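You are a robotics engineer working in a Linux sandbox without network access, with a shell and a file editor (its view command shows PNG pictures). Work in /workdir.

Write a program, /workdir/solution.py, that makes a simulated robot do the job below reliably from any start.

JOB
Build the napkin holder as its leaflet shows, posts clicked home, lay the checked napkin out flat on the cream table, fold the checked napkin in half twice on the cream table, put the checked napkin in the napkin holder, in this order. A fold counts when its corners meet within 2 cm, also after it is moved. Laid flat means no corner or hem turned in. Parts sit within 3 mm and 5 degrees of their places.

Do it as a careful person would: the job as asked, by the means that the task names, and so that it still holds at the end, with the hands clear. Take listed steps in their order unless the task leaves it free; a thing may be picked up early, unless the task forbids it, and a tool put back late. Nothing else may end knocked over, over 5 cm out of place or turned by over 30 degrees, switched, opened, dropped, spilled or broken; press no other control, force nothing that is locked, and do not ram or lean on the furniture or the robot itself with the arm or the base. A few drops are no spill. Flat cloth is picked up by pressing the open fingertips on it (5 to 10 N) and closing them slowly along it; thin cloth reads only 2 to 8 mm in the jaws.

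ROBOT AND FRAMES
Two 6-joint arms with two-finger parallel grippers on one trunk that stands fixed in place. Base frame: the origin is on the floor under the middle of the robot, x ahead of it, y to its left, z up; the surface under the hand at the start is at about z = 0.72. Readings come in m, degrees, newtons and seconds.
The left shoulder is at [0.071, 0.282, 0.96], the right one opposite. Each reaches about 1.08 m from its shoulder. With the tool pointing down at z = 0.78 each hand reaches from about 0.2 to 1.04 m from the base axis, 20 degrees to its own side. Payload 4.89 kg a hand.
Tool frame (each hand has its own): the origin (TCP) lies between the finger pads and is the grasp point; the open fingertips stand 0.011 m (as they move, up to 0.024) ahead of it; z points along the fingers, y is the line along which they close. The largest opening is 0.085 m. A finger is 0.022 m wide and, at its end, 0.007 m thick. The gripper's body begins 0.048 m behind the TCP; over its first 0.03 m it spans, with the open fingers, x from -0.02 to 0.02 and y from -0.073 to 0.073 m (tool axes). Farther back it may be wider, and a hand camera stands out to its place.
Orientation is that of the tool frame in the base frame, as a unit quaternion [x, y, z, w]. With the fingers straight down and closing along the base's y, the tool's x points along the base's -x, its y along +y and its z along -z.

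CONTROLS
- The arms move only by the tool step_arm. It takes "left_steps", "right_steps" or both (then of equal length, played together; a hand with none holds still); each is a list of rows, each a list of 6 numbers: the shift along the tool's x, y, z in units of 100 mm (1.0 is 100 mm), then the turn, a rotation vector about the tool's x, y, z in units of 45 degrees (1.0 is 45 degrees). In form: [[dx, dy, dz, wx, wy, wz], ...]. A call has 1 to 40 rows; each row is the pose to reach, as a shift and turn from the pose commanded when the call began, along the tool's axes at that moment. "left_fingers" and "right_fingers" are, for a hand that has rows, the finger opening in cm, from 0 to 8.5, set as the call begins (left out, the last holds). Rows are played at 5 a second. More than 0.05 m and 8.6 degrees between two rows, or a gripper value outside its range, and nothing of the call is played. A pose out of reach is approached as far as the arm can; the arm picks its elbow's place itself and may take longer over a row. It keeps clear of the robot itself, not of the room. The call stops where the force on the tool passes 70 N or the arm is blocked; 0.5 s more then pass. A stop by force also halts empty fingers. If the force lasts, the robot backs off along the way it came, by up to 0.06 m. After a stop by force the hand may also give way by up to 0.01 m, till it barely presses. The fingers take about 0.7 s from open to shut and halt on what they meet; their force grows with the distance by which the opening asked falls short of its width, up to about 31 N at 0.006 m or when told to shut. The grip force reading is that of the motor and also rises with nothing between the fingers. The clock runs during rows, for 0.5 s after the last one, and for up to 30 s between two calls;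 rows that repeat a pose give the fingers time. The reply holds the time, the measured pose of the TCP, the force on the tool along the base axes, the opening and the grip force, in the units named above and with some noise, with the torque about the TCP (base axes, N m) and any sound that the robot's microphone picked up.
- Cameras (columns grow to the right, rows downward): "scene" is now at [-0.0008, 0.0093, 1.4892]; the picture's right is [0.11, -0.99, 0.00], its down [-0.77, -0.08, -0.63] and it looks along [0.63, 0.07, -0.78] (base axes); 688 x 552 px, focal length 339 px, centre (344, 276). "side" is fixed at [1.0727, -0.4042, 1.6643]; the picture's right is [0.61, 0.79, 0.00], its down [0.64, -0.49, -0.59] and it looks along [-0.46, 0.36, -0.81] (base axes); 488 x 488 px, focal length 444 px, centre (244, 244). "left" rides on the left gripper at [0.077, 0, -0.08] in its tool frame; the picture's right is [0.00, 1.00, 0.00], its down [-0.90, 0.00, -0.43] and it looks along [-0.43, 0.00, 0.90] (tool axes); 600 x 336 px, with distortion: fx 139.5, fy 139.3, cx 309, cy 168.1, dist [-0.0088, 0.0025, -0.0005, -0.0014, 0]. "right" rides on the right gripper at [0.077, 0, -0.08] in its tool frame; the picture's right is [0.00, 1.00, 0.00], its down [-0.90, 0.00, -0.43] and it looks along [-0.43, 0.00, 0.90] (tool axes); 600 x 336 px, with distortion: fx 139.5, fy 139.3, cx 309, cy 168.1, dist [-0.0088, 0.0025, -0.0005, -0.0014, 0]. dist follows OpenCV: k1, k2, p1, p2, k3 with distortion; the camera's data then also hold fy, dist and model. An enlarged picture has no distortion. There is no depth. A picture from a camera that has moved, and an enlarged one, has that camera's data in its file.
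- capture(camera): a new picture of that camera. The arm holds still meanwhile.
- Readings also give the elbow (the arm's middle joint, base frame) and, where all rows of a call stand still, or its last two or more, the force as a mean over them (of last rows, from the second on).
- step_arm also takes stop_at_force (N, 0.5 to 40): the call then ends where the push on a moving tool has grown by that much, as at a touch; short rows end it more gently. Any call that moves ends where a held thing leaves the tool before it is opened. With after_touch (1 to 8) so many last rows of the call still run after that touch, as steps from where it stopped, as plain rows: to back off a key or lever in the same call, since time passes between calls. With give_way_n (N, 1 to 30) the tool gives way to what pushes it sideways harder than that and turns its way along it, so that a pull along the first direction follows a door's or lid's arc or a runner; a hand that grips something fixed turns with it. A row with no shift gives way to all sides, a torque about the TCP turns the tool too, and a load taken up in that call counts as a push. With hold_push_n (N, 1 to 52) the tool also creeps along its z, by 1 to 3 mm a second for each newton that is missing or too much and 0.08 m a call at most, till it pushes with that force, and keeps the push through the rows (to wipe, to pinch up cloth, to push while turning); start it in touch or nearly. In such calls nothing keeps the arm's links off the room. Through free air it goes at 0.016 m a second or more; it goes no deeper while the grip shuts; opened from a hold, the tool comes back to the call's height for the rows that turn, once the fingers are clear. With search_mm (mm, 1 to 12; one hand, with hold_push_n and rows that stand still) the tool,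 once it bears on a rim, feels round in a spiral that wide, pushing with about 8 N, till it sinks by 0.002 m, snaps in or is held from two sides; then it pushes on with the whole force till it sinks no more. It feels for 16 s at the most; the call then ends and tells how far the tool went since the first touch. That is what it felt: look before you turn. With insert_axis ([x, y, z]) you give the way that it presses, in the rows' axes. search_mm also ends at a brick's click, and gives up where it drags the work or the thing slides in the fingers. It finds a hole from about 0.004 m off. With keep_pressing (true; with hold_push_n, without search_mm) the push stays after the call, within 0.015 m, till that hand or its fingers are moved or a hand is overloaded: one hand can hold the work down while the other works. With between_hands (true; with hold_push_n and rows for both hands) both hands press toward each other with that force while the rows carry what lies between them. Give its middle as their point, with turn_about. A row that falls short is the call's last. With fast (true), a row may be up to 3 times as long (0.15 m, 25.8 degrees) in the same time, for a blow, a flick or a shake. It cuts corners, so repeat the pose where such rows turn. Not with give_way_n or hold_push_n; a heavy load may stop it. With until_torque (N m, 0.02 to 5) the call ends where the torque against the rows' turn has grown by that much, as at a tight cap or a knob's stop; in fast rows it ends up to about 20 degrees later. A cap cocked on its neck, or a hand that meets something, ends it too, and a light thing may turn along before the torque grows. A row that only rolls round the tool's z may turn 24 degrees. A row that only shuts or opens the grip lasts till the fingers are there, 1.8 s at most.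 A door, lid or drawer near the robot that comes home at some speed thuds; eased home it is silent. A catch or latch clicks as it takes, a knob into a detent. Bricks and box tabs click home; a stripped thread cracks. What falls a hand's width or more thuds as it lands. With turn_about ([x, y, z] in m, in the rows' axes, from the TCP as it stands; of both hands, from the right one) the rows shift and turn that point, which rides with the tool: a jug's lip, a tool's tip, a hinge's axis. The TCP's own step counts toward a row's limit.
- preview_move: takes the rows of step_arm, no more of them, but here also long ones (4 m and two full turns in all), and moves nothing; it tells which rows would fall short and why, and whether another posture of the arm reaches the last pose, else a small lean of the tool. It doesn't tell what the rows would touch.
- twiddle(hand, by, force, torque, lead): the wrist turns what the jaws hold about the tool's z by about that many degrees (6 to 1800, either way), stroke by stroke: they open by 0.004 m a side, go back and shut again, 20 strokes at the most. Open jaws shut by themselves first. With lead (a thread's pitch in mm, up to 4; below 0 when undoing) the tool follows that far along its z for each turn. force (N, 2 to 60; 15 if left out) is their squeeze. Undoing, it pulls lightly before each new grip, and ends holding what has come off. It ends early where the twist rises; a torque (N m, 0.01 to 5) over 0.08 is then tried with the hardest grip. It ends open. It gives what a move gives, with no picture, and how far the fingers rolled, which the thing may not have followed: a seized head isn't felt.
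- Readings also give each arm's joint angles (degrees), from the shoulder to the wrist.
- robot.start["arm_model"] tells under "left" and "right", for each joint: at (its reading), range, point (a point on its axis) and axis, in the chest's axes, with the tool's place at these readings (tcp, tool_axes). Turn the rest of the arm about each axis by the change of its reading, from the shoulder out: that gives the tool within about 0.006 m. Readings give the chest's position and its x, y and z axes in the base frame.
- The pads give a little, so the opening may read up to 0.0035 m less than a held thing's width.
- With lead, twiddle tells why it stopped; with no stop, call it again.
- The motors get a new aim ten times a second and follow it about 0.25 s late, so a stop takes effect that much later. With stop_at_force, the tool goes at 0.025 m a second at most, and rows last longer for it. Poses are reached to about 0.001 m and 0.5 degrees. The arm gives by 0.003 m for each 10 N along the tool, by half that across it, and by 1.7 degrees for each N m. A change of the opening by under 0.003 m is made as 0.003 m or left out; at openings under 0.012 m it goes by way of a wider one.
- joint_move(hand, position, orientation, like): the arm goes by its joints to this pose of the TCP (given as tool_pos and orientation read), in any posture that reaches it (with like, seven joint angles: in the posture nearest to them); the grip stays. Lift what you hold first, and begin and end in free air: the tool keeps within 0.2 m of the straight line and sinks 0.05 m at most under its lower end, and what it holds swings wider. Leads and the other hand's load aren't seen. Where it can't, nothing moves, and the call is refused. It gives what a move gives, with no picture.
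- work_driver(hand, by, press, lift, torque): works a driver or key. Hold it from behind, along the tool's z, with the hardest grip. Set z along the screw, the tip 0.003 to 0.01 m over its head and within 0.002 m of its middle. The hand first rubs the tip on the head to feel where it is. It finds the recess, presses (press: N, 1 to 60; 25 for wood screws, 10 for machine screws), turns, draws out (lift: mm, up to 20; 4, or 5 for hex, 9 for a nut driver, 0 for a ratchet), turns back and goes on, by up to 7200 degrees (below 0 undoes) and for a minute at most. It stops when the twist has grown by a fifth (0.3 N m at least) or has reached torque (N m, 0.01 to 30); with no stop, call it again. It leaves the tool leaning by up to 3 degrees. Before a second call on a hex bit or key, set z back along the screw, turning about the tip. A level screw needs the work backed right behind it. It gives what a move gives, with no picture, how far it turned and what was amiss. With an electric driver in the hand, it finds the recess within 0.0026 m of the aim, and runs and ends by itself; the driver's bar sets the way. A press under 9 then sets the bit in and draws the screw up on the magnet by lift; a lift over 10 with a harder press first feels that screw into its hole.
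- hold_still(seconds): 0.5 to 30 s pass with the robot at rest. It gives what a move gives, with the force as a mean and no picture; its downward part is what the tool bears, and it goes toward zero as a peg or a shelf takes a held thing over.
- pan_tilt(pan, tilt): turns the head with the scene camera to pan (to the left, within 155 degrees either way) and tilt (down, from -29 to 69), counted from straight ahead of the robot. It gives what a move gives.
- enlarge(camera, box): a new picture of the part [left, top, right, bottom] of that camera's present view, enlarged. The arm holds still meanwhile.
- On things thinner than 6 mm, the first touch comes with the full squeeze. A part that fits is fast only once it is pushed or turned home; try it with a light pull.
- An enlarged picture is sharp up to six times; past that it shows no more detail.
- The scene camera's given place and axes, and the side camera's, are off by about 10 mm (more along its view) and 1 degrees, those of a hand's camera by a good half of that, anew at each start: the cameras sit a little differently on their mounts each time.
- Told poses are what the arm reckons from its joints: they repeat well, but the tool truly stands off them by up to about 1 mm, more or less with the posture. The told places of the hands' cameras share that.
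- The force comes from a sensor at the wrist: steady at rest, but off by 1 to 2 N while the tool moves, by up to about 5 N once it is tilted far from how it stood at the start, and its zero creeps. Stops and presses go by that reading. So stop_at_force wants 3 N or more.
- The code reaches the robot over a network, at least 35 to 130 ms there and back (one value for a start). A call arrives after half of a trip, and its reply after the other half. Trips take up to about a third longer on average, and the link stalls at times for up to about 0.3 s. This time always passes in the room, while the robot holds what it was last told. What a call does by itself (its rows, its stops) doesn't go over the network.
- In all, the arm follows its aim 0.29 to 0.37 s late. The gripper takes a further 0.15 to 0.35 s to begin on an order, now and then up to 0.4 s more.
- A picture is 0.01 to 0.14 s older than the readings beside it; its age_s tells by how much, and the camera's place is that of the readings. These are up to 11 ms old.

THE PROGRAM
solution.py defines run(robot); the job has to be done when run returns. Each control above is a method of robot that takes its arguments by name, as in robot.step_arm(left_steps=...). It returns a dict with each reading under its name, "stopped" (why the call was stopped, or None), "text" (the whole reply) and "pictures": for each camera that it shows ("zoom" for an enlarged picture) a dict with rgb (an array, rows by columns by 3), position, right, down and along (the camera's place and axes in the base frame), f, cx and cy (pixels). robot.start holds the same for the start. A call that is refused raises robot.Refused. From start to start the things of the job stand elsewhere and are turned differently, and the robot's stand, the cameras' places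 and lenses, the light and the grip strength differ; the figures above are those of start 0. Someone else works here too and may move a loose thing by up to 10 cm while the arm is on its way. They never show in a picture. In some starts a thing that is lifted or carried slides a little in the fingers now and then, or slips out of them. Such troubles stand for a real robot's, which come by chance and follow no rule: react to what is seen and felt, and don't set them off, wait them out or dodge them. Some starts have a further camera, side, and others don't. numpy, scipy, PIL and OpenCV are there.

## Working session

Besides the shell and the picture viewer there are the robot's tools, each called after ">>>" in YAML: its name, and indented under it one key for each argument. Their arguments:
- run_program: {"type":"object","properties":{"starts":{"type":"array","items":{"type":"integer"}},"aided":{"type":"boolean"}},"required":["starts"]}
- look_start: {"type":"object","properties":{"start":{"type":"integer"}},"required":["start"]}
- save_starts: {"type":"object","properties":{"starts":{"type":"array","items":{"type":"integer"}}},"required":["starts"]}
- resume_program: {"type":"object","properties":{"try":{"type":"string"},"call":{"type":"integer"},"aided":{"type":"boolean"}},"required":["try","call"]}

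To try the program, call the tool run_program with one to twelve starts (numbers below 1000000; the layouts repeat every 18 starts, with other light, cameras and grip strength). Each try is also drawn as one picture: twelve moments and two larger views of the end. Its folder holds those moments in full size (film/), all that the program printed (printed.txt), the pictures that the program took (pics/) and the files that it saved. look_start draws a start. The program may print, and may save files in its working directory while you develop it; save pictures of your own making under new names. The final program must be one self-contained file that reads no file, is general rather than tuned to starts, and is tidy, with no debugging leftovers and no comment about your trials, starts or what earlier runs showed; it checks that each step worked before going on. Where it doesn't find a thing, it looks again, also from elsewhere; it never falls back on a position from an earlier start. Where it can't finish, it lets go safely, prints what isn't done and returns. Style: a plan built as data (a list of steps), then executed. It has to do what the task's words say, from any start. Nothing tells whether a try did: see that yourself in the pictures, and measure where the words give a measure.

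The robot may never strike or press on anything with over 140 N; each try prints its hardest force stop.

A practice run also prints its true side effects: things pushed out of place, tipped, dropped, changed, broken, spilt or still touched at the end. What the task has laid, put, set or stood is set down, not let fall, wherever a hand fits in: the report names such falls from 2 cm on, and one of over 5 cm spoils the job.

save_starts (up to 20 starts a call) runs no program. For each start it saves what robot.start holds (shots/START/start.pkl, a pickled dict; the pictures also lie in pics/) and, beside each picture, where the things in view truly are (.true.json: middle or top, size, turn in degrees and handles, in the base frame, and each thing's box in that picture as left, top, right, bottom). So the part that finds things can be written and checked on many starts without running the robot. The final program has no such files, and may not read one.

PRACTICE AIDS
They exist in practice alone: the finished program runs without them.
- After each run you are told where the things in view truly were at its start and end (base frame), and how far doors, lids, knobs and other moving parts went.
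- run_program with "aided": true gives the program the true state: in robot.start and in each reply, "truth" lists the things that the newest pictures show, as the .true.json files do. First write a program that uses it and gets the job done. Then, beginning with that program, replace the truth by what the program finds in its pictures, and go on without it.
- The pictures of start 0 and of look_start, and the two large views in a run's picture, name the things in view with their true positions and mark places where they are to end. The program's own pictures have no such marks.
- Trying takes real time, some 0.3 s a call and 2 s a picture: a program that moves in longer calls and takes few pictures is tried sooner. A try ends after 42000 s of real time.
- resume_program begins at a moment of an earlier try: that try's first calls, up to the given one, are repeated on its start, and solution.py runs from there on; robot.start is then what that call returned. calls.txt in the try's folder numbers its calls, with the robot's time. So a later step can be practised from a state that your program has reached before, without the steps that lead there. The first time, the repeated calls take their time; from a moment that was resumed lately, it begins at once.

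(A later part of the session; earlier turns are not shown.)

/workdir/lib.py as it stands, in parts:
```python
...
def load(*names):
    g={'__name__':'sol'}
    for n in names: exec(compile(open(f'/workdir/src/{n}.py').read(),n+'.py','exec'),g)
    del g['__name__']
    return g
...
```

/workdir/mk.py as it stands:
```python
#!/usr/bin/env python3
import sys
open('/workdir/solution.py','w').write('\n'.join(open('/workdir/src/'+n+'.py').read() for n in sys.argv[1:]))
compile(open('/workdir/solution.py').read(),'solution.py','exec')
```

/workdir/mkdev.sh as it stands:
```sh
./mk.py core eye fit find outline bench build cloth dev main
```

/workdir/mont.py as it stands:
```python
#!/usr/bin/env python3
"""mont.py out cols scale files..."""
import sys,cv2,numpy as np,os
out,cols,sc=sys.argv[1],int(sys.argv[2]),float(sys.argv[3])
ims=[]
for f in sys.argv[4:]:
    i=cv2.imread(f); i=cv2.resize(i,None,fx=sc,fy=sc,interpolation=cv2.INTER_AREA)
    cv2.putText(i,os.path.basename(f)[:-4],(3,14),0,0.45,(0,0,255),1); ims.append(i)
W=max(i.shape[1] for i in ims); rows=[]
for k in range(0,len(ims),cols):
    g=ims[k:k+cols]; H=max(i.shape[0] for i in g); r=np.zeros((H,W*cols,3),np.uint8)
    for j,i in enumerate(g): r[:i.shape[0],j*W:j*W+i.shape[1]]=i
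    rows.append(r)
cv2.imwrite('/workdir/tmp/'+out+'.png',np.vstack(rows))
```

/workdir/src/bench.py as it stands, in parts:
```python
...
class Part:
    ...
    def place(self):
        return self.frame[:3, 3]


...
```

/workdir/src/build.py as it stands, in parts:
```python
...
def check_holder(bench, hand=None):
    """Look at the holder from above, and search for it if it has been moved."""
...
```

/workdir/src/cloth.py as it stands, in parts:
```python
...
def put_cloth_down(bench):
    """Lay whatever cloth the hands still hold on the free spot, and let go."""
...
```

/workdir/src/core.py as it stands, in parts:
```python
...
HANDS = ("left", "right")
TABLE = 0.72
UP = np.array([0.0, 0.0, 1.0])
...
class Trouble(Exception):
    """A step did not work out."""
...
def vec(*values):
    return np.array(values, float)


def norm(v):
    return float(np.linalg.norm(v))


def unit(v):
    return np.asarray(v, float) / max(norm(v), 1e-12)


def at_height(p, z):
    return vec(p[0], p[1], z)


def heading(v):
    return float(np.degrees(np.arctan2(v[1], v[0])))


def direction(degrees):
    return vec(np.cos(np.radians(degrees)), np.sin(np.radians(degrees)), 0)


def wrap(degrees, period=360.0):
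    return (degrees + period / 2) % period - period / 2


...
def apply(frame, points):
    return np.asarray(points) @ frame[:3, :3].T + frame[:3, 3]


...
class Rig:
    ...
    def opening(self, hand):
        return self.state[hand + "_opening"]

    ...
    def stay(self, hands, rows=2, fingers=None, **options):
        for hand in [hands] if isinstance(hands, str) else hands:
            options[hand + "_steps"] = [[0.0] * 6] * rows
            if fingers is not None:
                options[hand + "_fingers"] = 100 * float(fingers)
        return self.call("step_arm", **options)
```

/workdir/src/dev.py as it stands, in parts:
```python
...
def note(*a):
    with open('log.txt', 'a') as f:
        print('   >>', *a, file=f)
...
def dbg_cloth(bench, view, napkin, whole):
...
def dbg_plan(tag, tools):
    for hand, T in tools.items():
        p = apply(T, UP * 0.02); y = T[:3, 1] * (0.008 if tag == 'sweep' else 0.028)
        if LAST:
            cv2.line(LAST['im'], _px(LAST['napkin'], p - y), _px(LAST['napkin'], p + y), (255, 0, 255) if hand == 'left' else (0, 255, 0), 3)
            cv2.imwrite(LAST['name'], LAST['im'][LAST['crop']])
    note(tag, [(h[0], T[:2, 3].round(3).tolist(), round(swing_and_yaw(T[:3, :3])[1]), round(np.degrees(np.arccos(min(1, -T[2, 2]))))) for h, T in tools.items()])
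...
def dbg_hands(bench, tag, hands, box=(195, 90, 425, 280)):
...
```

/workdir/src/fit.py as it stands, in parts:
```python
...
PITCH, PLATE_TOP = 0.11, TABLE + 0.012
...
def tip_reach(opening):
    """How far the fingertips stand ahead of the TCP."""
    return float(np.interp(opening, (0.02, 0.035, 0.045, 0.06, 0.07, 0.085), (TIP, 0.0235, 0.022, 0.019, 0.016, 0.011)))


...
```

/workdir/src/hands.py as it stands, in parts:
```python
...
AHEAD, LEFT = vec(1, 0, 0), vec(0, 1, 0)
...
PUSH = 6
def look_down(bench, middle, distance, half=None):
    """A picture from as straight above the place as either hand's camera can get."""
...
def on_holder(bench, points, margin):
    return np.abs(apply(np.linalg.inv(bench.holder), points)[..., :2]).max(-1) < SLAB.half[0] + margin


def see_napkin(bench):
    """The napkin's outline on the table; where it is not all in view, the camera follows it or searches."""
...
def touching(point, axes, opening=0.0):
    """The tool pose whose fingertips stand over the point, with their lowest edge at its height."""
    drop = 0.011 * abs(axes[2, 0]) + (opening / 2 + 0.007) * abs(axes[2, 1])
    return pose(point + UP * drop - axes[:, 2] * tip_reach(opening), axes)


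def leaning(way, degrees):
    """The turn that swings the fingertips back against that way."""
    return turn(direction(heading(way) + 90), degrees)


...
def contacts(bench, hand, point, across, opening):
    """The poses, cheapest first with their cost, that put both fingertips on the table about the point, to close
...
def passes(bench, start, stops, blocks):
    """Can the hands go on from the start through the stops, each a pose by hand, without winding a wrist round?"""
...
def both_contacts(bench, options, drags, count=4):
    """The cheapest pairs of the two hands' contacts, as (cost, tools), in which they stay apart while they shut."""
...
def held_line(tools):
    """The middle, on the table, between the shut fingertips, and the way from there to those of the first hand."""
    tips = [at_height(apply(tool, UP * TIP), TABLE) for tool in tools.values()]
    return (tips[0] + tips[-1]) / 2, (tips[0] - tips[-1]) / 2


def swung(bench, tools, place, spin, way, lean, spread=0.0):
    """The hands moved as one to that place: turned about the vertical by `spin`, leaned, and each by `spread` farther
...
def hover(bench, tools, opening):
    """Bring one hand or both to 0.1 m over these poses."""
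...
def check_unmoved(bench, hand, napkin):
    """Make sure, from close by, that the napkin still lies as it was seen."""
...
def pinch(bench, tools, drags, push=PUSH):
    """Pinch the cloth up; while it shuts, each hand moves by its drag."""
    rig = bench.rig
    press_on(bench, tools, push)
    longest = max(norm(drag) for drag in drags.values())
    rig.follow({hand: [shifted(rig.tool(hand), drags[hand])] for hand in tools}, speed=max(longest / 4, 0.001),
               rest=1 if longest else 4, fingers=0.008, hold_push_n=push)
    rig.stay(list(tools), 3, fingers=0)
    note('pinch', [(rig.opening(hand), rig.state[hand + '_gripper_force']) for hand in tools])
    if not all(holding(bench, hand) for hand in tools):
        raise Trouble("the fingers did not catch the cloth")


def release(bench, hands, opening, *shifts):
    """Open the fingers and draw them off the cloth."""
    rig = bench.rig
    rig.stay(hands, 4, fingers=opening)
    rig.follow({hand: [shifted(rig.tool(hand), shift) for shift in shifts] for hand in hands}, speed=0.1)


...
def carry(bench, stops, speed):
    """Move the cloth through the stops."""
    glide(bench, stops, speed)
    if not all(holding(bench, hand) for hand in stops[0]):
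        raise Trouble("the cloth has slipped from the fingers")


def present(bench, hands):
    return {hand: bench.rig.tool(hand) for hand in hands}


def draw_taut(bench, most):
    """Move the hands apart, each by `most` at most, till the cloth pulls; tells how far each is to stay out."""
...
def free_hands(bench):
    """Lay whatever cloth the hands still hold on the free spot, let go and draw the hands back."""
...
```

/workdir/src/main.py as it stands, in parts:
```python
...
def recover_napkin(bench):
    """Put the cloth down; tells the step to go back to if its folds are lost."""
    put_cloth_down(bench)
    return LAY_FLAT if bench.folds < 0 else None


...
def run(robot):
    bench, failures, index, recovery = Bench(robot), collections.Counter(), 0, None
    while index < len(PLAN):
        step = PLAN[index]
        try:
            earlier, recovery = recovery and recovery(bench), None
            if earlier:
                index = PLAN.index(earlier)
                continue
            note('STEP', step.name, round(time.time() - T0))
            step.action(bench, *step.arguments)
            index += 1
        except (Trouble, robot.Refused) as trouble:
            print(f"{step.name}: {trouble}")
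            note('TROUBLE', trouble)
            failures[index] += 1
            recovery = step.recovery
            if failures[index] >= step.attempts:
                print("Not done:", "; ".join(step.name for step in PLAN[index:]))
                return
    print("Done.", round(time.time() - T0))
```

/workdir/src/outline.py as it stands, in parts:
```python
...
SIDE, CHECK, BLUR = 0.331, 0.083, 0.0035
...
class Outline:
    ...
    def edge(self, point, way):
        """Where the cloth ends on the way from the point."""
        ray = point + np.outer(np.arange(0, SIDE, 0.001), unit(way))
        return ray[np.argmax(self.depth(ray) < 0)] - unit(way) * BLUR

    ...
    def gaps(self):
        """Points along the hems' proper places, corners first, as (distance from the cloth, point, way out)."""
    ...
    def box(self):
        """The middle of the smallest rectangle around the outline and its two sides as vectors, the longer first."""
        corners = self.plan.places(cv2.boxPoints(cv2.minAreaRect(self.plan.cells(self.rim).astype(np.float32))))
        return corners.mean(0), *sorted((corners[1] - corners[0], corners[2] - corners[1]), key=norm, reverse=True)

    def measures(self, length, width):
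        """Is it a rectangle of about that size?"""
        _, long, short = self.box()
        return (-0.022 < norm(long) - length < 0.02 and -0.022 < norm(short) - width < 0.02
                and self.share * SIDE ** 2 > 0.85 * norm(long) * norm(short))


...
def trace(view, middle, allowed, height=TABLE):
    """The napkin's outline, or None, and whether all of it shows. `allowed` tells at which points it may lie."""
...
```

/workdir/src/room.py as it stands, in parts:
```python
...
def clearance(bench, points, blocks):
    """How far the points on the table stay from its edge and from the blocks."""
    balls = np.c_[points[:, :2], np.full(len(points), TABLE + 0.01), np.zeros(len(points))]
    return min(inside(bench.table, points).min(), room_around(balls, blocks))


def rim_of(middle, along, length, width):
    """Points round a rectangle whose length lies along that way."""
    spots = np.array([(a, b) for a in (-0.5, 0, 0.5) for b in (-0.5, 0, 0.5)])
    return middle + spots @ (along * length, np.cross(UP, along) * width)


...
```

```bash
cd /workdir && cat src/build.py
```

```text
# ---------------------------------------------------------------- looking the work over

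def locate_plate(bench):
    """Search the table for the plate from high above."""
    bench.take_over("right")
    for y, tilt in ((-0.2, 10), (-0.35, 25), (0.0, 25), (-0.3, -10), (-0.6, 10), (0.1, 0)):
        bench.travel("right", pose(vec(0.5, y, 1.2), facing(0, tilt)), fingers=0.085)
        holder = find_plate(bench.eyes["right"].look())
        if holder is not None:
            known = np.eye(4) if bench.holder is None else bench.holder
            bench.holder = nearest_alike(holder, known, SYMMETRIES[POST])
            return
    raise Trouble("the base does not show")


def nearest_alike(frame, other, symmetries):
    return max((frame @ symmetry for symmetry in symmetries), key=lambda alike: np.sum(alike[:3, :3] * other[:3, :3]))


def calibrate(bench, hand):
    """Work out how the hand's camera really sits, from several views of the plate."""
    eye, views, middle = bench.eyes[hand], [], bench.holder[:3, 3]
    out = heading(middle - bench.rig.arms[hand].root)
    for yaw, distance in ((80, 0.36), (0, 0.42), (-80, 0.36), (0, 0.27)):
        if bench.viewpoint(hand, middle, distance, out + yaw) is not None:
            views.append(bench.view(hand, area(middle, 0.17, 0.02), distance, out + yaw))
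    if len(views) < 3:
        raise Trouble(f"the {hand} camera can't get near the base")

    def fit(guess):
        values, share = fit_edges(views, PLATE, lambda v: (slid(guess, v[6:]), jolted(np.eye(4), v)),
                                  [0.005] * 3 + [0.7] * 3 + [0.01, 0.01, 2],
                                  (0.02, 0.016, 0.012, 0.008, 0.005, 0.003, 0.002, 0.001, 0.001))
        note('calib', hand, len(views), values * 1000, share)
        return jolted(np.eye(4), values), slid(guess, values[6:]), share

    trim, holder, share = best_around(fit, bench.holder, 0.018)
    if share < 0.65:
        raise Trouble(f"the {hand} camera's views of the base disagree")
    eye.trim, bench.holder = trim, holder


def get_bearings(bench):
    rig = bench.rig
    rig.follow({hand: [shifted(rig.tool(hand), UP * max(0, 1.1 - rig.place(hand)[2]))] for hand in HANDS})
    locate_plate(bench)
    bench.back = bench.holder[0, 3] + SLAB.half[0] + 0.02
    for hand in HANDS:
        calibrate(bench, hand)
    bench.view("right", area(bench.holder[:3, 3] + vec(-0.08, 0.05, 0), 0.01), 0.55)
    view = bench.eyes["right"].look()
    bench.table = find_table(view, bench.holder)
    plan = Plan(bench.holder[:3, 3], 0.7, 0.005, TABLE + 0.02)
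    heap = plan.places(np.argwhere(ndimage.binary_opening(plan.draw(view, colour_maps(view)["napkin"]) > 0.5)))
    heap = heap[inside(bench.table, heap) > 0]
    if len(heap):
        bench.napkin = at_height((heap.min(0) + heap.max(0)) / 2, TABLE)
        bench.heap = block(bench.napkin, np.ptp(heap, axis=0) / 2 + (0, 0, 0.07))
    note('table', bench.table, 'heap', bench.heap and (bench.heap[0][:3, 3], bench.heap[1]))
    take_stock(bench)


def track_holder(bench, views, span=0.006, held=()):
    """Fit the holder anew in views that show enough of it; tells whether it is about where it was thought to be."""
    whole, others = holder_shape(frozenset(bench.fitted)), [(part.shape, part.frame) for part in bench.loose] + list(held)

    def fit(guess):
        values, share = fit_edges(views, whole, lambda v: (shifted(slid(guess, v), UP * v[3]), None),
                                  (0.005, 0.005, 1.5, 0.0005), np.geomspace(span, 0.001, 5), others)
        return slid(guess, values), share

    holder, share = best_around(fit, bench.holder, span) if span > 0.01 else fit(bench.holder)
    note('holder', (holder - bench.holder)[:2, 3] * 1000, round(heading(holder[:3, 0]), 1), round(share, 2))
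    dbg(views[-1], 'holder', (whole, holder), *held)
    if share > 0.55:
        bench.holder = holder
    return share > 0.55


def holder_box(bench):
    return apply(bench.holder, SLAB.corners + SIGNS * (0.02, 0.02, 0.025) + UP * 0.025)


def check_holder(bench, hand=None):
    """Look at the holder from above, and search for it if it has been moved."""
    for _ in range(2):
        view = bench.view(hand or bench.nearer_hand(bench.holder[:3, 3]), holder_box(bench), 0.36)
        if track_holder(bench, [view], 0.02):
            return view
        locate_plate(bench)
    raise Trouble("the holder does not show clearly")


@functools.cache
def holder_shape(seats):
    boxes = list(PLATE.boxes)
    for seat in seats:
        frame, shape = SEATS[seat], POST if seat[0] == "post" else SLAT
        boxes += list(np.c_[apply(frame, shape.boxes[:, :3]), shape.boxes[:, 3:] @ np.abs(frame[:3, :3]).T])
    return Shape(boxes)


def take_stock(bench):
    """Find the holder and all loose parts anew, from as many places as it takes."""
    bench.loose = []
    check_holder(bench, "right")
    missing = {shape: 4 - list(bench.fitted.values()).count(shape) for shape in (POST, SLAT)}
    looks = [((-0.04, -0.11), 0.5), ((-0.04, -0.3), 0.36), ((-0.1, 0.1), 0.36), ((-0.14, -0.15), 0.3), ((0, 0), 0.3),
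             ((0.1, -0.3), 0.3), ((-0.1, -0.5), 0.36), ((-0.05, 0.35), 0.36)]
    for k, (offset, distance) in enumerate(looks):
        middle = bench.holder[:3, 3] + vec(*offset, 0)
        hand = "right" if bench.viewpoint("right", middle, distance) is not None else "left"
        view = bench.view(hand, middle + SIGNS * (0.46 * distance, 0.7 * distance, 0), distance)
        for shape in (SLAT, POST):
            if missing[shape]:
                for frame, share in find_parts(view, shape, bench.supports(middle, 0.8 * distance, 0.004), missing[shape], bench.things()):
                    if share > 0.55 or k >= 4:
                        bench.loose.append(Part(shape, frame))
                        missing[shape] -= 1
        dbg(view, 'stock', *bench.things())
        if not any(missing.values()):
            break
    bench.back = max([bench.back] + [apply(part.frame, part.shape.corners)[:, 0].max() + 0.02 for part in bench.loose])
    note('stock', k, [(p.place.round(3).tolist()) for p in bench.loose])


# ---------------------------------------------------------------- handling the parts

def gap_between(first, second):
    """Distance and angle between two frames."""
    return norm((first - second)[:3, 3]), np.degrees(Rotation.from_matrix(first[:3, :3].T @ second[:3, :3]).magnitude())


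def sight_part(bench, view, part):
    """The part's frame in a close view, if it is about where it was."""
    shape, others = part.shape, bench.things(skip=part)
    found = find_parts(view, shape, bench.supports(part.place, 0.03, 0.002), 1, others)
    found += [fit_flat([view], shape, guess, others=others) for guess in (part.frame, part.frame @ END_FOR_END)]
    frame, share = max(found, key=lambda fit: fit[1])
    note('sight', [round(f[1], 2) for f in found])
    dbg(view, 'pick', (shape, frame))
    if share < 0.55:
        raise Trouble("the part is no longer where it was")
    return frame


def close_on(bench, hand, grip, tool):
    """Lower the open fingers to that pose and shut them."""
    rig = bench.rig
    rig.move(hand, shifted(tool, UP * 0.04), fingers=grip.width + PLAY, rest=3)
    if rig.move(hand, tool, speed=0.06, stop_at_force=8)["stopped"]:
        rig.nudge(hand, UP * 0.06)
        raise Trouble("the fingers met something on their way to the part")
    rig.stay(hand, fingers=0)
    if not gripping(rig, hand, grip):
        let_go(bench, hand, grip)
        raise Trouble("the fingers did not shut on the part")


def gripping(rig, hand, grip):
    return grip.width - 0.005 < rig.opening(hand) < grip.width + 0.003


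def let_go(bench, hand, grip):
    bench.rig.stay(hand, 3, fingers=grip.width + PLAY)
    bench.load = None
    bench.rig.nudge(hand, UP * 0.06, speed=0.12)


def pick(bench, part, hand, grip, tool):
    """Look at the part once more and take it, unless it lies so differently that the grip has to be chosen anew."""
    bench.take_over(hand)
    bench.travel(hand, backed(tool, part.shape), fingers=0.085)
    view = bench.eyes[hand].look(apply(part.frame, part.shape.corners + SIGNS * 0.018))
    expected = tool @ np.linalg.inv(grip.frame)
    part.frame = nearest_alike(sight_part(bench, view, part), expected, SYMMETRIES[part.shape])
    distance, angle = gap_between(part.frame, expected)
    note('pick', hand, round(distance * 1000, 1), round(angle, 1))
    if distance > 0.008 or angle > 8:
        return False
    close_on(bench, hand, grip, part.frame @ grip.frame)
    place = apply(np.linalg.inv(bench.rig.tool(hand)), part.place)
    bench.load = Load(part, hand, grip, pose(place * (1, 0, 1), grip.frame[:3, :3].T))
    bench.loose.remove(part)
    bench.rig.nudge(hand, UP * 0.06, speed=0.12)
    check_load(bench)
    return True


def check_load(bench):
    """Make sure that the part is still in the fingers, and measure how it sits there."""
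    load, tool = bench.load, bench.rig.tool(bench.load.hand)
    if not gripping(bench.rig, load.hand, load.grip):
        raise Trouble("the part has slipped in or out of the fingers")
    view = bench.eyes[load.hand].look(apply(tool @ load.frame, load.shape.corners + SIGNS * 0.012))

    # A slat is seen along its length, which tells no more than its place across the fingers.
    leeway = (0.003, 0.001, 0.003, 0.3, 2, 0.3) if load.shape is POST else (1e-5, 0.001, 1e-5, 0.01, 0.01, 0.3)

    def fit(x, z, angle):
        def placed(values):
            return (pose(load.frame[:3, 3] + (x, 0, z) + values[:3], rotation(np.radians(values[3:] + (0, angle, 0))))
                    @ pose((0, 0, 0), load.frame[:3, :3]))
        values, share = fit_edges([view], load.shape, lambda v: (tool @ placed(v), None), leeway,
                                  (0.003, 0.002, 0.001, 0.0006))
        return share, placed(values)

    share, frame = fit(0, 0, 0)
    if share < 0.65 and load.shape is POST:
        shifts = itertools.product((-0.006, 0, 0.006), (-0.003, 0.003, 0.009), (-16, -8, 0, 8, 16))
        share, frame = max([(share + 0.1, frame)] + [fit(*shift) for shift in shifts], key=lambda option: option[0])
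    note('held', (frame - load.frame)[:3, 3] * 1000, np.degrees(Rotation.from_matrix(frame[:3, :3] @ load.frame[:3, :3].T).as_rotvec()), round(share, 2))
    dbg(view, 'held', (load.shape, tool @ frame))
    if share > 0.45:
        load.frame = frame
    return tool @ load.frame


def set_down(bench, frame):
    rig, load = bench.rig, bench.load
    bench.travel(load.hand, shifted(load.tool(frame), UP * 0.03), speed=0.2)
    check_load(bench)
    rig.move(load.hand, shifted(load.tool(frame), UP * 0.01), speed=0.1)
    rig.move(load.hand, shifted(load.tool(frame), -UP * 0.012), speed=0.02, stop_at_force=4)
    let_go(bench, load.hand, load.grip)
    bench.loose.append(Part(load.shape, frame))


def enter_post(bench, seat, seated):
    """Lower the post onto its peg, feeling round for it if need be; tells whether it has sunk in."""
    rig, load, snaps = bench.rig, bench.load, bench.rig.snaps
    rig.move(load.hand, shifted(seated, UP * 0.013), speed=0.05)
    rig.move(load.hand, shifted(seated, -UP * 0.003), speed=0.02, stop_at_force=5)
    note('touch', (rig.tool(load.hand) - seated)[:3, 3] * 1000)
    if rig.place(load.hand)[2] > seated[2, 3] + 0.005:
        rig.stay(load.hand, 5, hold_push_n=12, search_mm=4, insert_axis=(-seated[2, :3]).tolist())
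        note('search', (rig.tool(load.hand) - seated)[:3, 3] * 1000)
    rig.nudge(load.hand, -UP * 0.01, speed=0.015, stop_at_force=10)
    if rig.snaps > snaps:
        bench.clicked.add(seat)
    elif check_load(bench)[2, 3] > PLATE_TOP + POST.half[2] + 0.005:
        rig.nudge(load.hand, UP * 0.02, speed=0.06)
        return False
    return True


def enter_slat(bench, seat, seated):
    """Dip one lower corner of the slat into its groove, slide it to the groove's back and side by feel,
    straighten it and lower it; tells whether it is to stay there."""
    rig, hand, frame = bench.rig, bench.load.hand, bench.holder @ SEATS[seat]
    along, across, corner = frame[:3, 0], frame[:3, 1], SLAT.half * (1, -1, -1)
    lever = apply(np.linalg.inv(seated) @ frame, corner)

    def swung(tool, axis, degrees, shift=0.0):
        pivot = apply(tool, lever)
        return pose(pivot + shift, turn(axis, degrees)) @ shifted(tool, -pivot)

    def feel(shift):
        stopped = rig.nudge(hand, shift, speed=0.008, stop_at_force=4)["stopped"]
        note('feel', bool(stopped), (apply(np.linalg.inv(frame) @ rig.tool(hand), lever) - corner) * 1000)

    ready = swung(swung(seated, along, 12), across, 1.5, UP * 0.04 + 0.0025 * (across - along))
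    rig.move(hand, ready, speed=0.05, rest=1)
    rig.move(hand, shifted(ready, -UP * 0.007), speed=0.01, stop_at_force=4)
    feel(along * 0.006)
    rig.move(hand, swung(rig.tool(hand), across, -1.5, -along * 0.0003), speed=0.01)
    feel(-across * 0.007)
    tool = rig.tool(hand)
    rig.move(hand, *[swung(tool, along, -3 * k, (across * 0.0001 - UP * 0.001) * k) for k in range(1, 5)], speed=0.01)
    note('upright', rig.force(hand))
    rig.nudge(hand, -UP * 0.04, speed=0.02, stop_at_force=6)
    note('down', (apply(np.linalg.inv(frame) @ rig.tool(hand), lever) - corner) * 1000)
    # A slat that resists being drawn out again is wedged in both grooves, and pressing its ends frees it.
    return rig.place(hand)[2] < seated[2, 3] + 0.006 or bool(rig.nudge(hand, UP * 0.05, stop_at_force=7)["stopped"])


def insert(bench, seat, frame):
    """Bring the held part over its seat, look at both once more and put it in."""
    rig, load, hand = bench.rig, bench.load, bench.load.hand
    relative = np.linalg.inv(bench.holder) @ frame
    entry, enter, tries = (0.017, enter_post, 3) if load.shape is POST else (0.05, enter_slat, 1)
    for _ in range(tries):
        bench.travel(hand, shifted(load.tool(bench.holder @ relative), UP * (entry + 0.06)), speed=0.2)
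        held = [(load.shape, check_load(bench))]
        views = [bench.eyes[hand].look(holder_box(bench))]
        if not track_holder(bench, views, held=held):
            raise Trouble("the holder is no longer where it was")
        rig.move(hand, shifted(load.tool(bench.holder @ relative), UP * entry), speed=0.1, rest=1)
        held.append((load.shape, check_load(bench)))
        views.append(bench.eyes[hand].look(apply(bench.holder @ SEATS[seat], load.shape.corners + SIGNS * 0.03 - UP * 0.02)))
        track_holder(bench, views, 0.002, held)
        if enter(bench, seat, load.tool(bench.holder @ relative)):
            bench.fitted[seat] = load.shape
            return let_go(bench, hand, load.grip)
    raise Trouble("the part does not go in")


def press(bench, top, forces, enough):
    """Press on a place with shut fingertips, force by force, till it clicks or is low enough; tells its height."""
    rig, blocks = bench.rig, bench.blocks()
    for tilt, hand in itertools.product((0, 15, 30, 45), sorted(HANDS, key=lambda h: norm(rig.place(h) - top))):
        axes = facing(heading(top - rig.arms[hand].root), tilt)
        tool = pose(top + UP * 0.011 * np.sin(np.radians(tilt)) - axes[:, 2] * TIP, axes)
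        if bench.room(hand, shifted(tool, UP * 0.02), 0, blocks) > 0 and rig.arms[hand].margin(shifted(tool, UP * 0.06)) > 8:
            break
    else:
        raise Trouble("no hand reaches the part")
    bench.take_over(hand)
    bench.travel(hand, shifted(tool, UP * 0.035), fingers=0)
    snaps = rig.snaps
    for force in forces:
        rig.move(hand, shifted(tool, -UP * 0.004 * (1 + force / 3)), speed=0.02 if force == 5 else 0.01, stop_at_force=force)
        height = rig.place(hand)[2] - tool[2, 3]
        note('press', round(height * 1000, 1))
        if rig.snaps > snaps or height < enough:
            break
    rig.nudge(hand, UP * 0.04, speed=0.12)
    return height


def press_home(bench, seat):
    """Press a post till it clicks, or a slat at both ends; the fingertips' height tells whether it is home."""
    if seat in bench.clicked:
        return
    shape, snaps = bench.fitted[seat], bench.rig.snaps
    spots = apply(bench.holder @ SEATS[seat], [(x, 0, shape.half[2]) for x in ((0,) if shape is POST else (0.075, -0.075))])
    if shape is POST:
        heights = [press(bench, spots[0], (5, 25, 35), -0.005)]
    else:
        heights = [press(bench, spot, (5,), 0) for spot in spots]
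        for _ in range(4):
            if max(heights) > 0.001:
                high = int(np.argmax(heights))
                heights[high] = press(bench, spots[high], (5, 15, 25), max(0.001, min(heights) - 0.004))
    if min(heights) < -0.005:
        del bench.fitted[seat]
        raise Trouble("the part is not in its seat")
    if shape is POST and bench.rig.snaps > snaps:
        bench.clicked.add(seat)
    elif max(heights) > (0.0007 if shape is POST else 0.002):
        raise Trouble("the part does not go home")


def pull_holder(bench, seat, shift):
    """Slide the holder by the middle of one of its slats."""
    check_holder(bench)
    frame = bench.holder @ SEATS[seat]
    blocks = bench.fixtures()
    cost, hand, grip, tool, _ = best_leg(*[{key: hold for key, hold in holds(bench, SLAT, place, blocks).items() if key[1].centred}
                                           for place in (frame, shifted(frame, shift))])
    if cost == np.inf:
        raise Trouble("no hand reaches the holder's side")
    bench.take_over(hand)
    bench.travel(hand, shifted(tool, UP * 0.06), fingers=grip.width + PLAY)
    close_on(bench, hand, grip, tool)
    start = bench.rig.place(hand)
    bench.rig.nudge(hand, shift, speed=0.06)
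    bench.holder = shifted(bench.holder, at_height(bench.rig.place(hand) - start, 0))
    let_go(bench, hand, grip)
    check_holder(bench)
    press_home(bench, seat)


def fit_part(bench, seat):
    """Carry a part to the seat, with new grips on the way if need be, and press it home."""
    shape = POST if seat[0] == "post" else SLAT
    for _ in range(7):
        if seat in bench.fitted:
            return press_home(bench, seat)
        goal = bench.holder @ SEATS[seat]
        ease = min((cost for cost, _ in holds(bench, shape, goal, bench.blocks()).values()), default=np.inf)
        leeway = inside(bench.table, apply(bench.holder, SLAB.corners)).min() - 0.02
        if ease > 1.2 and NEAR_SLAT in bench.fitted and leeway > 0.03:
            pull_holder(bench, NEAR_SLAT, -bench.holder[:3, 0] * min(leeway, 0.15))
            continue
        options = [(route(bench, part, goal), part) for part in bench.loose if part.shape is shape]
        if min((option[0][0] for option in options), default=np.inf) == np.inf:
            raise Trouble("no part is in sight that a hand could bring there")
        (cost, (_, hand, grip, here, there), last), part = min(
            options, key=lambda option: option[0][0] + 8 * option[1].place[0] * (shape is SLAT))
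        note('leg', seat, round(cost, 1), last, hand, [(round(np.degrees(np.arccos(-T[2, 2]))), round(swing_and_yaw(T[:3, :3])[1])) for T in (here, there)])
        if pick(bench, part, hand, grip, here):
            frame = there @ np.linalg.inv(grip.frame)
            insert(bench, seat, frame) if last else set_down(bench, frame)
    raise Trouble("the part does not get there")


def put_back(bench):
    """Free the hand: a part that it still holds goes back to where it was taken."""
    load = bench.load
    if load is not None and bench.rig.opening(load.hand) > 0.005:
        bench.travel(load.hand, shifted(load.tool(load.origin), UP * 0.04), speed=0.15)
        bench.rig.nudge(load.hand, -UP * 0.06, speed=0.02, stop_at_force=4)
        let_go(bench, load.hand, load.grip)
    bench.load = None


def sort_out_parts(bench):
    put_back(bench)
    take_stock(bench)
```

```bash
cd /workdir && ls runs | tail -8 && grep -h '>>' runs/055*/log.txt | cut -c1-260 && python3 -c "
import pickle,glob
for f in sorted(glob.glob('runs/055*/d*_state.pk')):
    try:
        s=pickle.load(open(f,'rb')); print(f,s['middle'],s['call'])
    except Exception as e: print(f,e)
"; cat show.sh ds.py
```

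```text
048_start28
049_start28
050_start28
051_start28
052_start28
053_start28
054_start28
055_start28
   >> variant 0.06 14 False
   >> cloth 1 #3 a=1.008 box=0.338x0.335 gap=0.006 sq=1 open=0.97 top=0.738  d=[323, 326, 329, 329, 469, 456] z=[9, 18, 1, 1]
   >> fold [('l', [0.918, -0.002], 3, 27), ('r', [0.647, -0.016], 3, 27)]
   >> pinch [(0.0019, 20.8), (0.0032, 21.0)]
   >> span 0.27 0.282
   >> hang1 [[957, 26, 39], [649, -1, 45], [639, -5, 42], [961, -17, 39]] d [309, 11, 322, 43, 320, 312] o [0.0019, 0.0029]
   >> cloth 2 #21 a=0.487 box=0.344x0.158 open=0.48 top=0.733  d=[328, 6, 327, 7, 334, 321] z=[1, 1, 1, 2]
   >> fold [('l', [0.793, 0.15], -91, 0), ('r', [0.792, 0.032], 90, 8)]
   >> load [([-2.2, 1.2, 14.0], [-0.03, 0.14, 0.01]), ([0.6, -1.4, 13.9], [-0.21, 0.23, 0.0])]
   >> on [[959, 11, 1], [631, 15, 1], [625, 13, 1], [952, 10, 2]] d [328, 6, 327, 7, 334, 321] o [0.0605, 0.0611]
   >> shut [[928, 8, 1], [655, 20, 1], [652, 16, 1], [922, 9, 2]] d [273, 5, 270, 6, 276, 267] o [0.0032, 0.008]
   >> hang2 [[795, 20, 30], [795, 22, 37], [796, 17, 36], [820, 17, 43]] d [7, 5, 25, 28, 7, 26] o [0.0032, 0.0029]
   >> tips [array([0.7948, 0.1498, 0.1742]), array([0.7933, 0.0359, 0.1734])]
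   >> touched [[868, -7, 1], [850, -5, 1], [848, -11, 1], [863, -8, 1]] d [18, 6, 15, 5, 20, 13] o [0.0032, 0.0029]
   >> landed [[830, -7, 3], [820, -7, 2], [818, -13, 1], [820, -8, 7]] d [10, 6, 8, 11, 14, 5] o [0.0032, 0.0032]
   >> cloth 3 #46 a=0.245 box=0.170x0.160 open=0.24 top=0.742  d=[10, 7, 8, 10, 13, 4] z=[3, 2, 1, 6]
   >> under [[848, -6, 3], [837, -6, 2], [836, -13, 1], [839, -7, 5]] d [11, 7, 8, 9, 14, 4] o [0.0451, 0.0448]
   >> scooped [[859, -3, 3], [849, -3, 1], [847, -10, 1], [851, -4, 5]] d [10, 7, 8, 8, 14, 5] o [0.0008, 0.0016]
   >> hang3 [[770, -12, 34], [769, -2, 36], [770, -12, 39], [791, -9, 42]] d [10, 10, 21, 23, 5, 24] o [0.0003, 0.0016]
   >> landed3 [[855, -19, 1], [856, -4, 1], [849, -16, 1], [847, -17, 9]] d [15, 14, 8, 11, 7, 18] o [0.0003, 0.0016]
   >> cloth 4 #67 a=0.246 box=0.172x0.168 open=0.24 top=0.741  d=[15, 14, 8, 11, 8, 18] z=[1, 1, 1, 9]
runs/055_start28/d001_state.pk [ 0.80125397 -0.00832855  0.723     ] 3
runs/055_start28/d002_state.pk [0.79193361 0.0876814  0.723     ] 21
runs/055_start28/d003_state.pk [0.74443446 0.06389161 0.723     ] 46
runs/055_start28/d004_state.pk [0.77687179 0.06146435 0.723     ] 67
#!/bin/bash
# show.sh [cols scale]: notes and pictures of the newest run
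cd /workdir; date; r=$(ls -d runs/[0-9]* | tail -1); echo $r
grep -E ">> " $r/log.txt | grep -v ">> pic" | cut -c7-230; grep -hE "short|limit|blocked|passed" $r/log.txt | cut -c1-40,150-330 | head -5; tail -3 $r/printed.txt
./mont.py out ${1:-4} ${2:-0.7} $(ls -tr $r/c[0-9]*.jpg $r/s[0-9]*.* 2>/dev/null)
"""dev: dataset of traced napkins"""
from lib import *
import numpy as np,cv2,glob,pickle,os
g=load('core','eye','fit','find','outline')
def dataset(pattern):
    out=[]
    for f in sorted(glob.glob(pattern)):
        s=pickle.load(open(f.replace('_cloth.pkl','_state.pk'),'rb'))
        if s['middle'] is None or s['truth'] is None: continue
        v,_=reload_view(g,f)
        H=np.linalg.inv(s['holder']) if s['holder'] is not None else None
        n,whole=g['trace'](v,s['middle'],lambda p:(g['inside'](s['table'],p)>-0.02)&(np.abs(g['apply'](H,p)[...,:2]).max(-1)>0.132))
        if n is None or not whole: continue
        out.append((f.split('/')[-2][1:]+':'+os.path.basename(f)[1:4],n,v,np.array(s['truth']['own_corners']),s))
    return out
def ortho(n,v,half=0.21,k=1.5):
    im=np.nan_to_num(n.plan.draw(v,v.rgb.astype(np.float32))); c=n.plan.cells(n.middle).astype(int); h=int(half/n.plan.cell)
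    im=cv2.resize(np.ascontiguousarray(im[c[0]-h:c[0]+h,c[1]-h:c[1]+h][::-1,::-1]),None,fx=k,fy=k,interpolation=cv2.INTER_CUBIC).clip(0,255).astype(np.uint8)
    px=lambda p:tuple(((c+h-1-n.plan.cells(p))[::-1]*k+k/2).astype(int).tolist())
    return im,px
```

```bash
cd /workdir && cp src/fold.py tmp/fold_pageturn2.py && cat > src/fold.py <<'EOF'


# ---------------------------------------------------------------- folding the napkin

FOLD_BITE, FIRM, HALF = 0.06, 14, 0.156
LANDING = ((-0.158, 0.19, 0), (-0.148, 0.15, 0), (-0.053, 0.112, 0), (0.032, 0.028, 0.57), (0.062, 0.008, 1))
Fold = collections.namedtuple("Fold", "cost tools spin way centre lean")


def line_pinches(bench, ends, acrosses):
    """The ways for both hands to pinch at the two ends of a line, as (cost, tools)."""
    found = []
    for order in ((0, 1), (1, 0)):
        if unit(ends[order[0]] - ends[order[1]])[1] > -0.3:
            options = [contacts(bench, hand, ends[k], acrosses[k], FOLD_BITE) for hand, k in zip(HANDS, order)]
            found += both_contacts(bench, options, [np.zeros(3)] * 2)
    return found


def swinging(bench, tools, place, spin, height):
    """The stops that carry the hanging napkin to that place and turn it on the way."""
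    start = held_line(tools)[0]
    for share in np.linspace(0, 1, 2 + int(abs(spin) / 25))[:-1]:
        yield swung(bench, tools, start + share * (at_height(place, TABLE) - start) + UP * height, share * spin, AHEAD, 0)


def fold_course(bench, plan, tools, spread=0.0):
    """The stops that hang the halves up side by side and draw them onto the table, the front one underneath."""
    yield from swinging(bench, tools, plan.centre + plan.way * LANDING[0][0], plan.spin, 0.18)
    for along, z, leaned in LANDING:
        yield swung(bench, tools, plan.centre + plan.way * along + UP * z, plan.spin, plan.way, plan.lean * leaned, spread)


def best_fold(bench, starts, width, sequel):
    """The cheapest fold that the arms can do, or None. `starts` holds (cost, tools, front); `sequel` tells the cost of
    the next step for a napkin that was drawn that way onto that place."""
    blocks, plans, known, best = bench.blocks(), [], {}, None
    for angle, x, y in itertools.product(range(0, 360, 30), (0, -0.04, -0.08, 0.05), (0, -0.05, 0.06, 0.12)):
        way, centre = direction(angle), bench.spot + vec(x, y, 0)
        if clearance(bench, rim_of(centre - way * 0.035, way, HALF + 0.08, width), blocks[1:]) > 0.01:
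            for (cost, tools, front), lean in itertools.product(starts, (35, 20)):
                spin = wrap(angle - heading(front))
                if abs(spin) < 115:
                    cost += 2 * norm(centre - bench.spot) + abs(spin) / 200 + abs(wrap(angle, 90)) / 200 + (35 - lean) / 20
                    plans.append(Fold(cost, tools, spin, way, centre, lean))
    for plan in sorted(plans, key=lambda plan: plan.cost):
        if best is not None and plan.cost > best.cost - 0.1:
            break
        key = id(plan.centre)
        if plan.cost + known.get(key, 0) < (best.cost if best else np.inf) and passes(
                bench, plan.tools, fold_course(bench, plan, plan.tools), blocks):
            if key not in known:
                known[key] = sequel(plan.centre, plan.way)
            if plan.cost + known[key] < (best.cost if best else np.inf):
                best = plan._replace(cost=plan.cost + known[key])
    return best


def first_fold(bench, napkin):
    """The plan for the first fold. A corner that curls up could get tucked in if its half landed underneath."""
    starts, curls = [], [max(0, gap - 0.002) for gap, _, _ in napkin.gaps()[:4]]
    for k in range(2):
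        a, b, c, d = np.roll(napkin.corners, -k, 0)
        ends = np.array([a + b, d + c]) / 2
        inward = unit(ends[1] - ends[0]) * 0.03
        front = np.cross(UP, inward) * np.sign(np.cross(UP, inward) @ (b - a))
        risks = max(curls[k + 1], curls[k + 2]), max(curls[k], curls[k - 1])
        for cost, tools in line_pinches(bench, at_table(ends + (inward, -inward)), (unit(b - a), unit(c - d))):
            starts += [(0.5 * cost + 60 * risk, tools, front * sense) for risk, sense in zip(risks, (1, -1))]

    def sequel(centre, way):
        pinches = line_pinches(bench, centre + np.outer((1, -1), way) * (HALF / 2 - 0.015), [np.cross(UP, way)] * 2)
        return min((cost for cost, _ in pinches), default=np.inf) * 0.7

    return best_fold(bench, starts, SIDE, sequel)


def at_table(points):
    return np.array([at_height(point, TABLE) for point in points])


def strip_ends(napkin):
    """The middles of the halved napkin's two ends and those of its two long edges."""
    middle, long, short = napkin.box()
    ends = np.array([np.mean([napkin.edge(middle + short * k, long * sense) for k in (-0.3, 0.3)], axis=0) for sense in (1, -1)])
    return at_table(ends), at_table([napkin.edge(ends.mean(0), short * sense) for sense in (1, -1)])


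def second_fold(bench, napkin):
    ends, edges = strip_ends(napkin)
    inward, across = unit(edges[1] - edges[0]) * 0.012, unit(ends[0] - ends[1])
    starts = [(0.7 * cost, tools, np.cross(UP, inward) * sense)
              for cost, tools in line_pinches(bench, edges + (inward, -inward), (across, across)) for sense in (1, -1)]

    def sequel(centre, way):
        plan = best_stowing(bench, centre + way * HALF / 2, way)
        return np.inf if plan is None else plan.cost

    return best_fold(bench, starts, SIDE / 2, sequel)


def fold(bench, napkin, plan, push, stretch):
    """Pinch up the middle line, so that the halves hang together, and draw them onto the table."""
    if plan is None:
        bench.folds = -1
        raise Trouble("the napkin does not lie within reach for the fold")
    dbg_plan('fold', plan.tools)
    note('plan', round(plan.cost, 2), 'spin', round(plan.spin), 'way', round(heading(plan.way)), 'lean', plan.lean, plan.centre[:2])
    hover(bench, plan.tools, FOLD_BITE)
    check_unmoved(bench, "left", napkin)
    bench.folds = -1
    pinch(bench, plan.tools, {hand: np.zeros(3) for hand in HANDS}, push)
    dbg_hands(bench, 'shut', HANDS)
    tools = present(bench, HANDS)
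    carry(bench, [next(fold_course(bench, plan, tools))], 0.12)
    spread = draw_taut(bench, stretch) if stretch else 0.0
    dbg_hands(bench, 'hang', HANDS[:1])
    bench.napkin, bench.trail = plan.centre, -plan.way
    stops = list(fold_course(bench, plan, tools, spread))
    carry(bench, stops[1:-len(LANDING) + 1], 0.15)
    carry(bench, stops[-len(LANDING) + 1:], 0.1)
    dbg_hands(bench, 'down', HANDS[:1])
    release(bench, HANDS, 0.022, plan.way * 0.035 + UP * 0.02, plan.way * 0.04 + UP * 0.12)
    return see_napkin(bench)


def fold_once(bench):
    napkin, bench.seen = bench.seen or see_napkin(bench), None
    napkin = fold(bench, napkin, first_fold(bench, napkin) if napkin.flat else None, PUSH, 0.01)
    if not napkin.measures(SIDE, HALF):
        raise Trouble("the halves do not meet")
    bench.folds, bench.seen = 1, napkin


def fold_again(bench):
    napkin, bench.seen = bench.seen or see_napkin(bench), None
    napkin = fold(bench, napkin, second_fold(bench, napkin) if napkin.measures(SIDE, HALF) else None, FIRM, 0)
    if not napkin.measures(HALF, HALF):
        raise Trouble("the quarters do not meet")
    bench.folds, bench.seen = 2, napkin


# ---------------------------------------------------------------- putting it away

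EDGE_BITE = 0.05
OVER_WALL = ((-0.165, 0.215, 0), (-0.165, 0.165, 0), (-0.1, 0.15, 10), (-0.04, 0.11, 20), (0.01, 0.06, 20), (0.04, 0.032, 15),
             (0.055, 0.022, 10))
Stowing = collections.namedtuple("Stowing", "cost tools drag spin way")


def stow_course(bench, plan, tools):
    """The stops that hang the folded napkin up and draw it over the holder's side, which bends its end back."""
    middle, start = at_height(bench.holder[:3, 3], TABLE), held_line(tools)[0]
    yield swung(bench, tools, start + plan.drag + UP * 0.07, 0, AHEAD, 0)
    yield from swinging(bench, tools, middle + plan.way * OVER_WALL[0][0], plan.spin, OVER_WALL[0][1])
    for along, z, lean in OVER_WALL:
        yield swung(bench, tools, middle + plan.way * along + UP * z, plan.spin, plan.way, lean)


def best_stowing(bench, edge, front):
    """The cheapest way to take the napkin at that place of its last fold, which faces `front`, into the holder."""
    plans, drag, blocks = [], -front * EDGE_BITE / 2, bench.blocks()
    for hand, k in itertools.product(HANDS, range(4)):
        way = direction(heading(bench.holder[:3, 0]) + 90 * k)
        spin = wrap(heading(way) - heading(front))
        for cost, tool in contacts(bench, hand, edge - front * (0.035 - EDGE_BITE / 2), front, EDGE_BITE)[:4]:
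            # The outer finger has to reach down to the table while the inner one stands on the cloth.
            tool = touching(apply(tool, UP * tip_reach(EDGE_BITE)), leaning(front, 3) @ tool[:3, :3], EDGE_BITE)
            plans.append(Stowing(cost + abs(spin) / 300, {hand: tool}, drag, spin, way))
    return next((plan for plan in sorted(plans, key=lambda plan: plan.cost)
                 if passes(bench, plan.tools, stow_course(bench, plan, plan.tools), blocks)), None)


def see_into_holder(bench):
    """The outline of the napkin in the holder, or None."""
    view = look_down(bench, bench.holder[:3, 3], 0.36, 0.17)
    napkin, _ = trace(view, bench.holder[:3, 3], lambda points: on_holder(bench, points, 0.08), PLATE_TOP + 0.004)
    dbg_cloth(bench, view, napkin, True)
    return napkin


def put_away(bench):
    """Take the napkin by its last fold, where all its layers buckle up together, and lay it in the holder."""
    napkin, bench.seen = bench.seen or see_napkin(bench), None
    check_holder(bench)
    middle, *sides = napkin.box()
    front = max(sides, key=lambda side: abs(side @ bench.trail))
    front = -unit(front) * np.sign(front @ bench.trail)
    plan = best_stowing(bench, at_height(napkin.edge(middle, front), TABLE), front) if napkin.measures(HALF, HALF) else None
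    if plan is None:
        bench.folds = -1
        raise Trouble("the napkin no longer lies folded within reach")
    hands = list(plan.tools)
    dbg_plan('stow', plan.tools)
    note('plan', round(plan.cost, 2), 'spin', round(plan.spin), 'way', round(heading(plan.way)))
    hover(bench, plan.tools, EDGE_BITE)
    check_unmoved(bench, hands[0], napkin)
    bench.folds = -1
    pinch(bench, plan.tools, {hands[0]: plan.drag}, FIRM)
    dbg_hands(bench, 'shut', hands)
    stops = list(stow_course(bench, plan, present(bench, hands)))
    carry(bench, stops[:-len(OVER_WALL) + 1], 0.12)
    dbg_hands(bench, 'hang', hands)
    carry(bench, stops[-len(OVER_WALL) + 1:], 0.08)
    dbg_hands(bench, 'in', hands)
    release(bench, hands, 0.035, plan.way * 0.005 + UP * 0.04, plan.way * 0.005 + UP * 0.12)
    bench.napkin = at_height(bench.holder[:3, 3], TABLE)
    napkin = see_into_holder(bench)
    if napkin is None or not on_holder(bench, napkin.rim, -0.015).all():
        raise Trouble("the napkin does not lie in the holder")
    bench.folds = 2
EOF
python3 - <<'EOF'
import re
p='/workdir/src/hands.py'; s=open(p).read()
s=s.replace("""    rig.stay(list(tools), 3, fingers=0)
    note('pinch'""","""    rig.stay(list(tools), 3, fingers=0)
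    if max(rig.opening(hand) for hand in tools) > 0.005:
        rig.stay(list(tools), 4, fingers=0)
    note('pinch'""")
open(p,'w').write(s)
p='/workdir/src/main.py'; s=open(p).read()
s=s.replace("""    put_cloth_down(bench)
    return""","""    bench.seen = None
    free_hands(bench)
    return""")
s=s.replace("""        except (Trouble, robot.Refused) as trouble:""","""        except TimeUp:
            return print('TIME UP in', step.name)
        except (Trouble, robot.Refused) as trouble:""")
open(p,'w').write(s)
open('/workdir/mkdev.sh','w').write('./mk.py core eye fit find outline bench build hands room flat fold dev main\n')
EOF
cat tmp/tm2.py | head -60; cat lib.py | head -40
```

```text
import sys; sys.path.insert(0,'/workdir')
from lib import *
import numpy as np,json,cv2,types,time
g=load('core','eye','fit','find','outline','bench','build','hands','room'); globals().update(g)
g['dbg']=lambda *a:None; g['note']=print; g['check_holder']=lambda *a:None; g['pull_holder']=lambda *a:None
ims=[];L=[]
for s,bx,by in ((22,.59,-.355),(25,.44,-.105),(27,.49,.145),(28,.84,-.305),(32,.59,-.455)):
    views=[reload_view(g,f)[0] for f in sorted(glob.glob(f'runs/032_start{s}/d*_map.pkl'))]
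    st=pickle.load(open(sorted(glob.glob(f'runs/032_start{s}/d*_state.pk'))[0],'rb'))
    b=Bench(types.SimpleNamespace(start=pickle.load(open('shots/0/start.pkl','rb'))))
    b.holder=pose(vec(bx,by,.732)); b.table=st['table']; b.back=bx+.147
    it=iter(views); g['look_down']=lambda *a:next(it)
    t=time.time(); make_room(b); print(s,round(time.time()-t,1),(b.table-(bx,by,0))[:,:2].round(2).tolist())
    P=Plan((bx,by),0.9,0.005); free=0
    for v in views:
        bare=bare_cells(v,P); free=free|bare; im=np.nan_to_num(P.draw(v,v.rgb.astype(np.float32))); im[bare]*=(0.6,1,0.6); ims.append(im[::-1,::-1][90:240,40:330]); L.append(s)
    ims.append(free[::-1,::-1][90:240,40:330]*255); L.append('')
sheet(ims,4,'out',1.3,L)
"""dev: load src modules into one namespace"""
import pickle,glob,sys,time
def load(*names):
    g={'__name__':'sol'}
    for n in names: exec(compile(open(f'/workdir/src/{n}.py').read(),n+'.py','exec'),g)
    del g['__name__']
    return g
def sheet(ims,cols,out,sc=1.0,labels=None):
    import cv2,numpy as np
    L=[]
    for k,i in enumerate(ims):
        i=np.nan_to_num(np.asarray(i)).clip(0,255).astype(np.uint8)
        if i.ndim==2: i=np.dstack([i]*3)
        i=cv2.resize(np.ascontiguousarray(i[:,:,::-1]),None,fx=sc,fy=sc,interpolation=cv2.INTER_AREA)
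        if labels: cv2.putText(i,str(labels[k]),(3,12),0,0.42,(0,0,255),1)
        L.append(i)
    W=max(i.shape[1] for i in L); rows=[]
    for k in range(0,len(L),cols):
        g=L[k:k+cols]; H=max(i.shape[0] for i in g); r=np.zeros((H,W*cols,3),np.uint8)
        for j,i in enumerate(g): r[:i.shape[0],j*W:j*W+i.shape[1]]=i
        rows.append(r)
    cv2.imwrite('/workdir/tmp/'+out+'.png',np.vstack(rows))
def survey():
    return {int(f.split('start')[1].split('/')[0]):pickle.load(open(f,'rb')) for f in sorted(glob.glob('/workdir/runs/016_*/data.pkl'))}
def reload_view(g,f):
    "dbg pickle -> View, things"
    v,things=pickle.load(open(f,'rb')); T=v['told']
    w=g['View'](dict(rgb=v['rgb'],position=T[:3,3],right=T[:3,0],down=T[:3,1],along=T[:3,2],f=v['f'],cx=v['centre'][0]+.5,cy=v['centre'][1]+.5),white=v['white'])
    w.frame=v['frame']; w.fingers=[(g['Shape'](b),F) for b,F in v['fingers']]
    kinds={len(g[k].boxes):g[k] for k in('POST','SLAT','PLATE')}
    return w,[(kinds.get(len(b)) or g['Shape'](b),F) for b,F in things]
```

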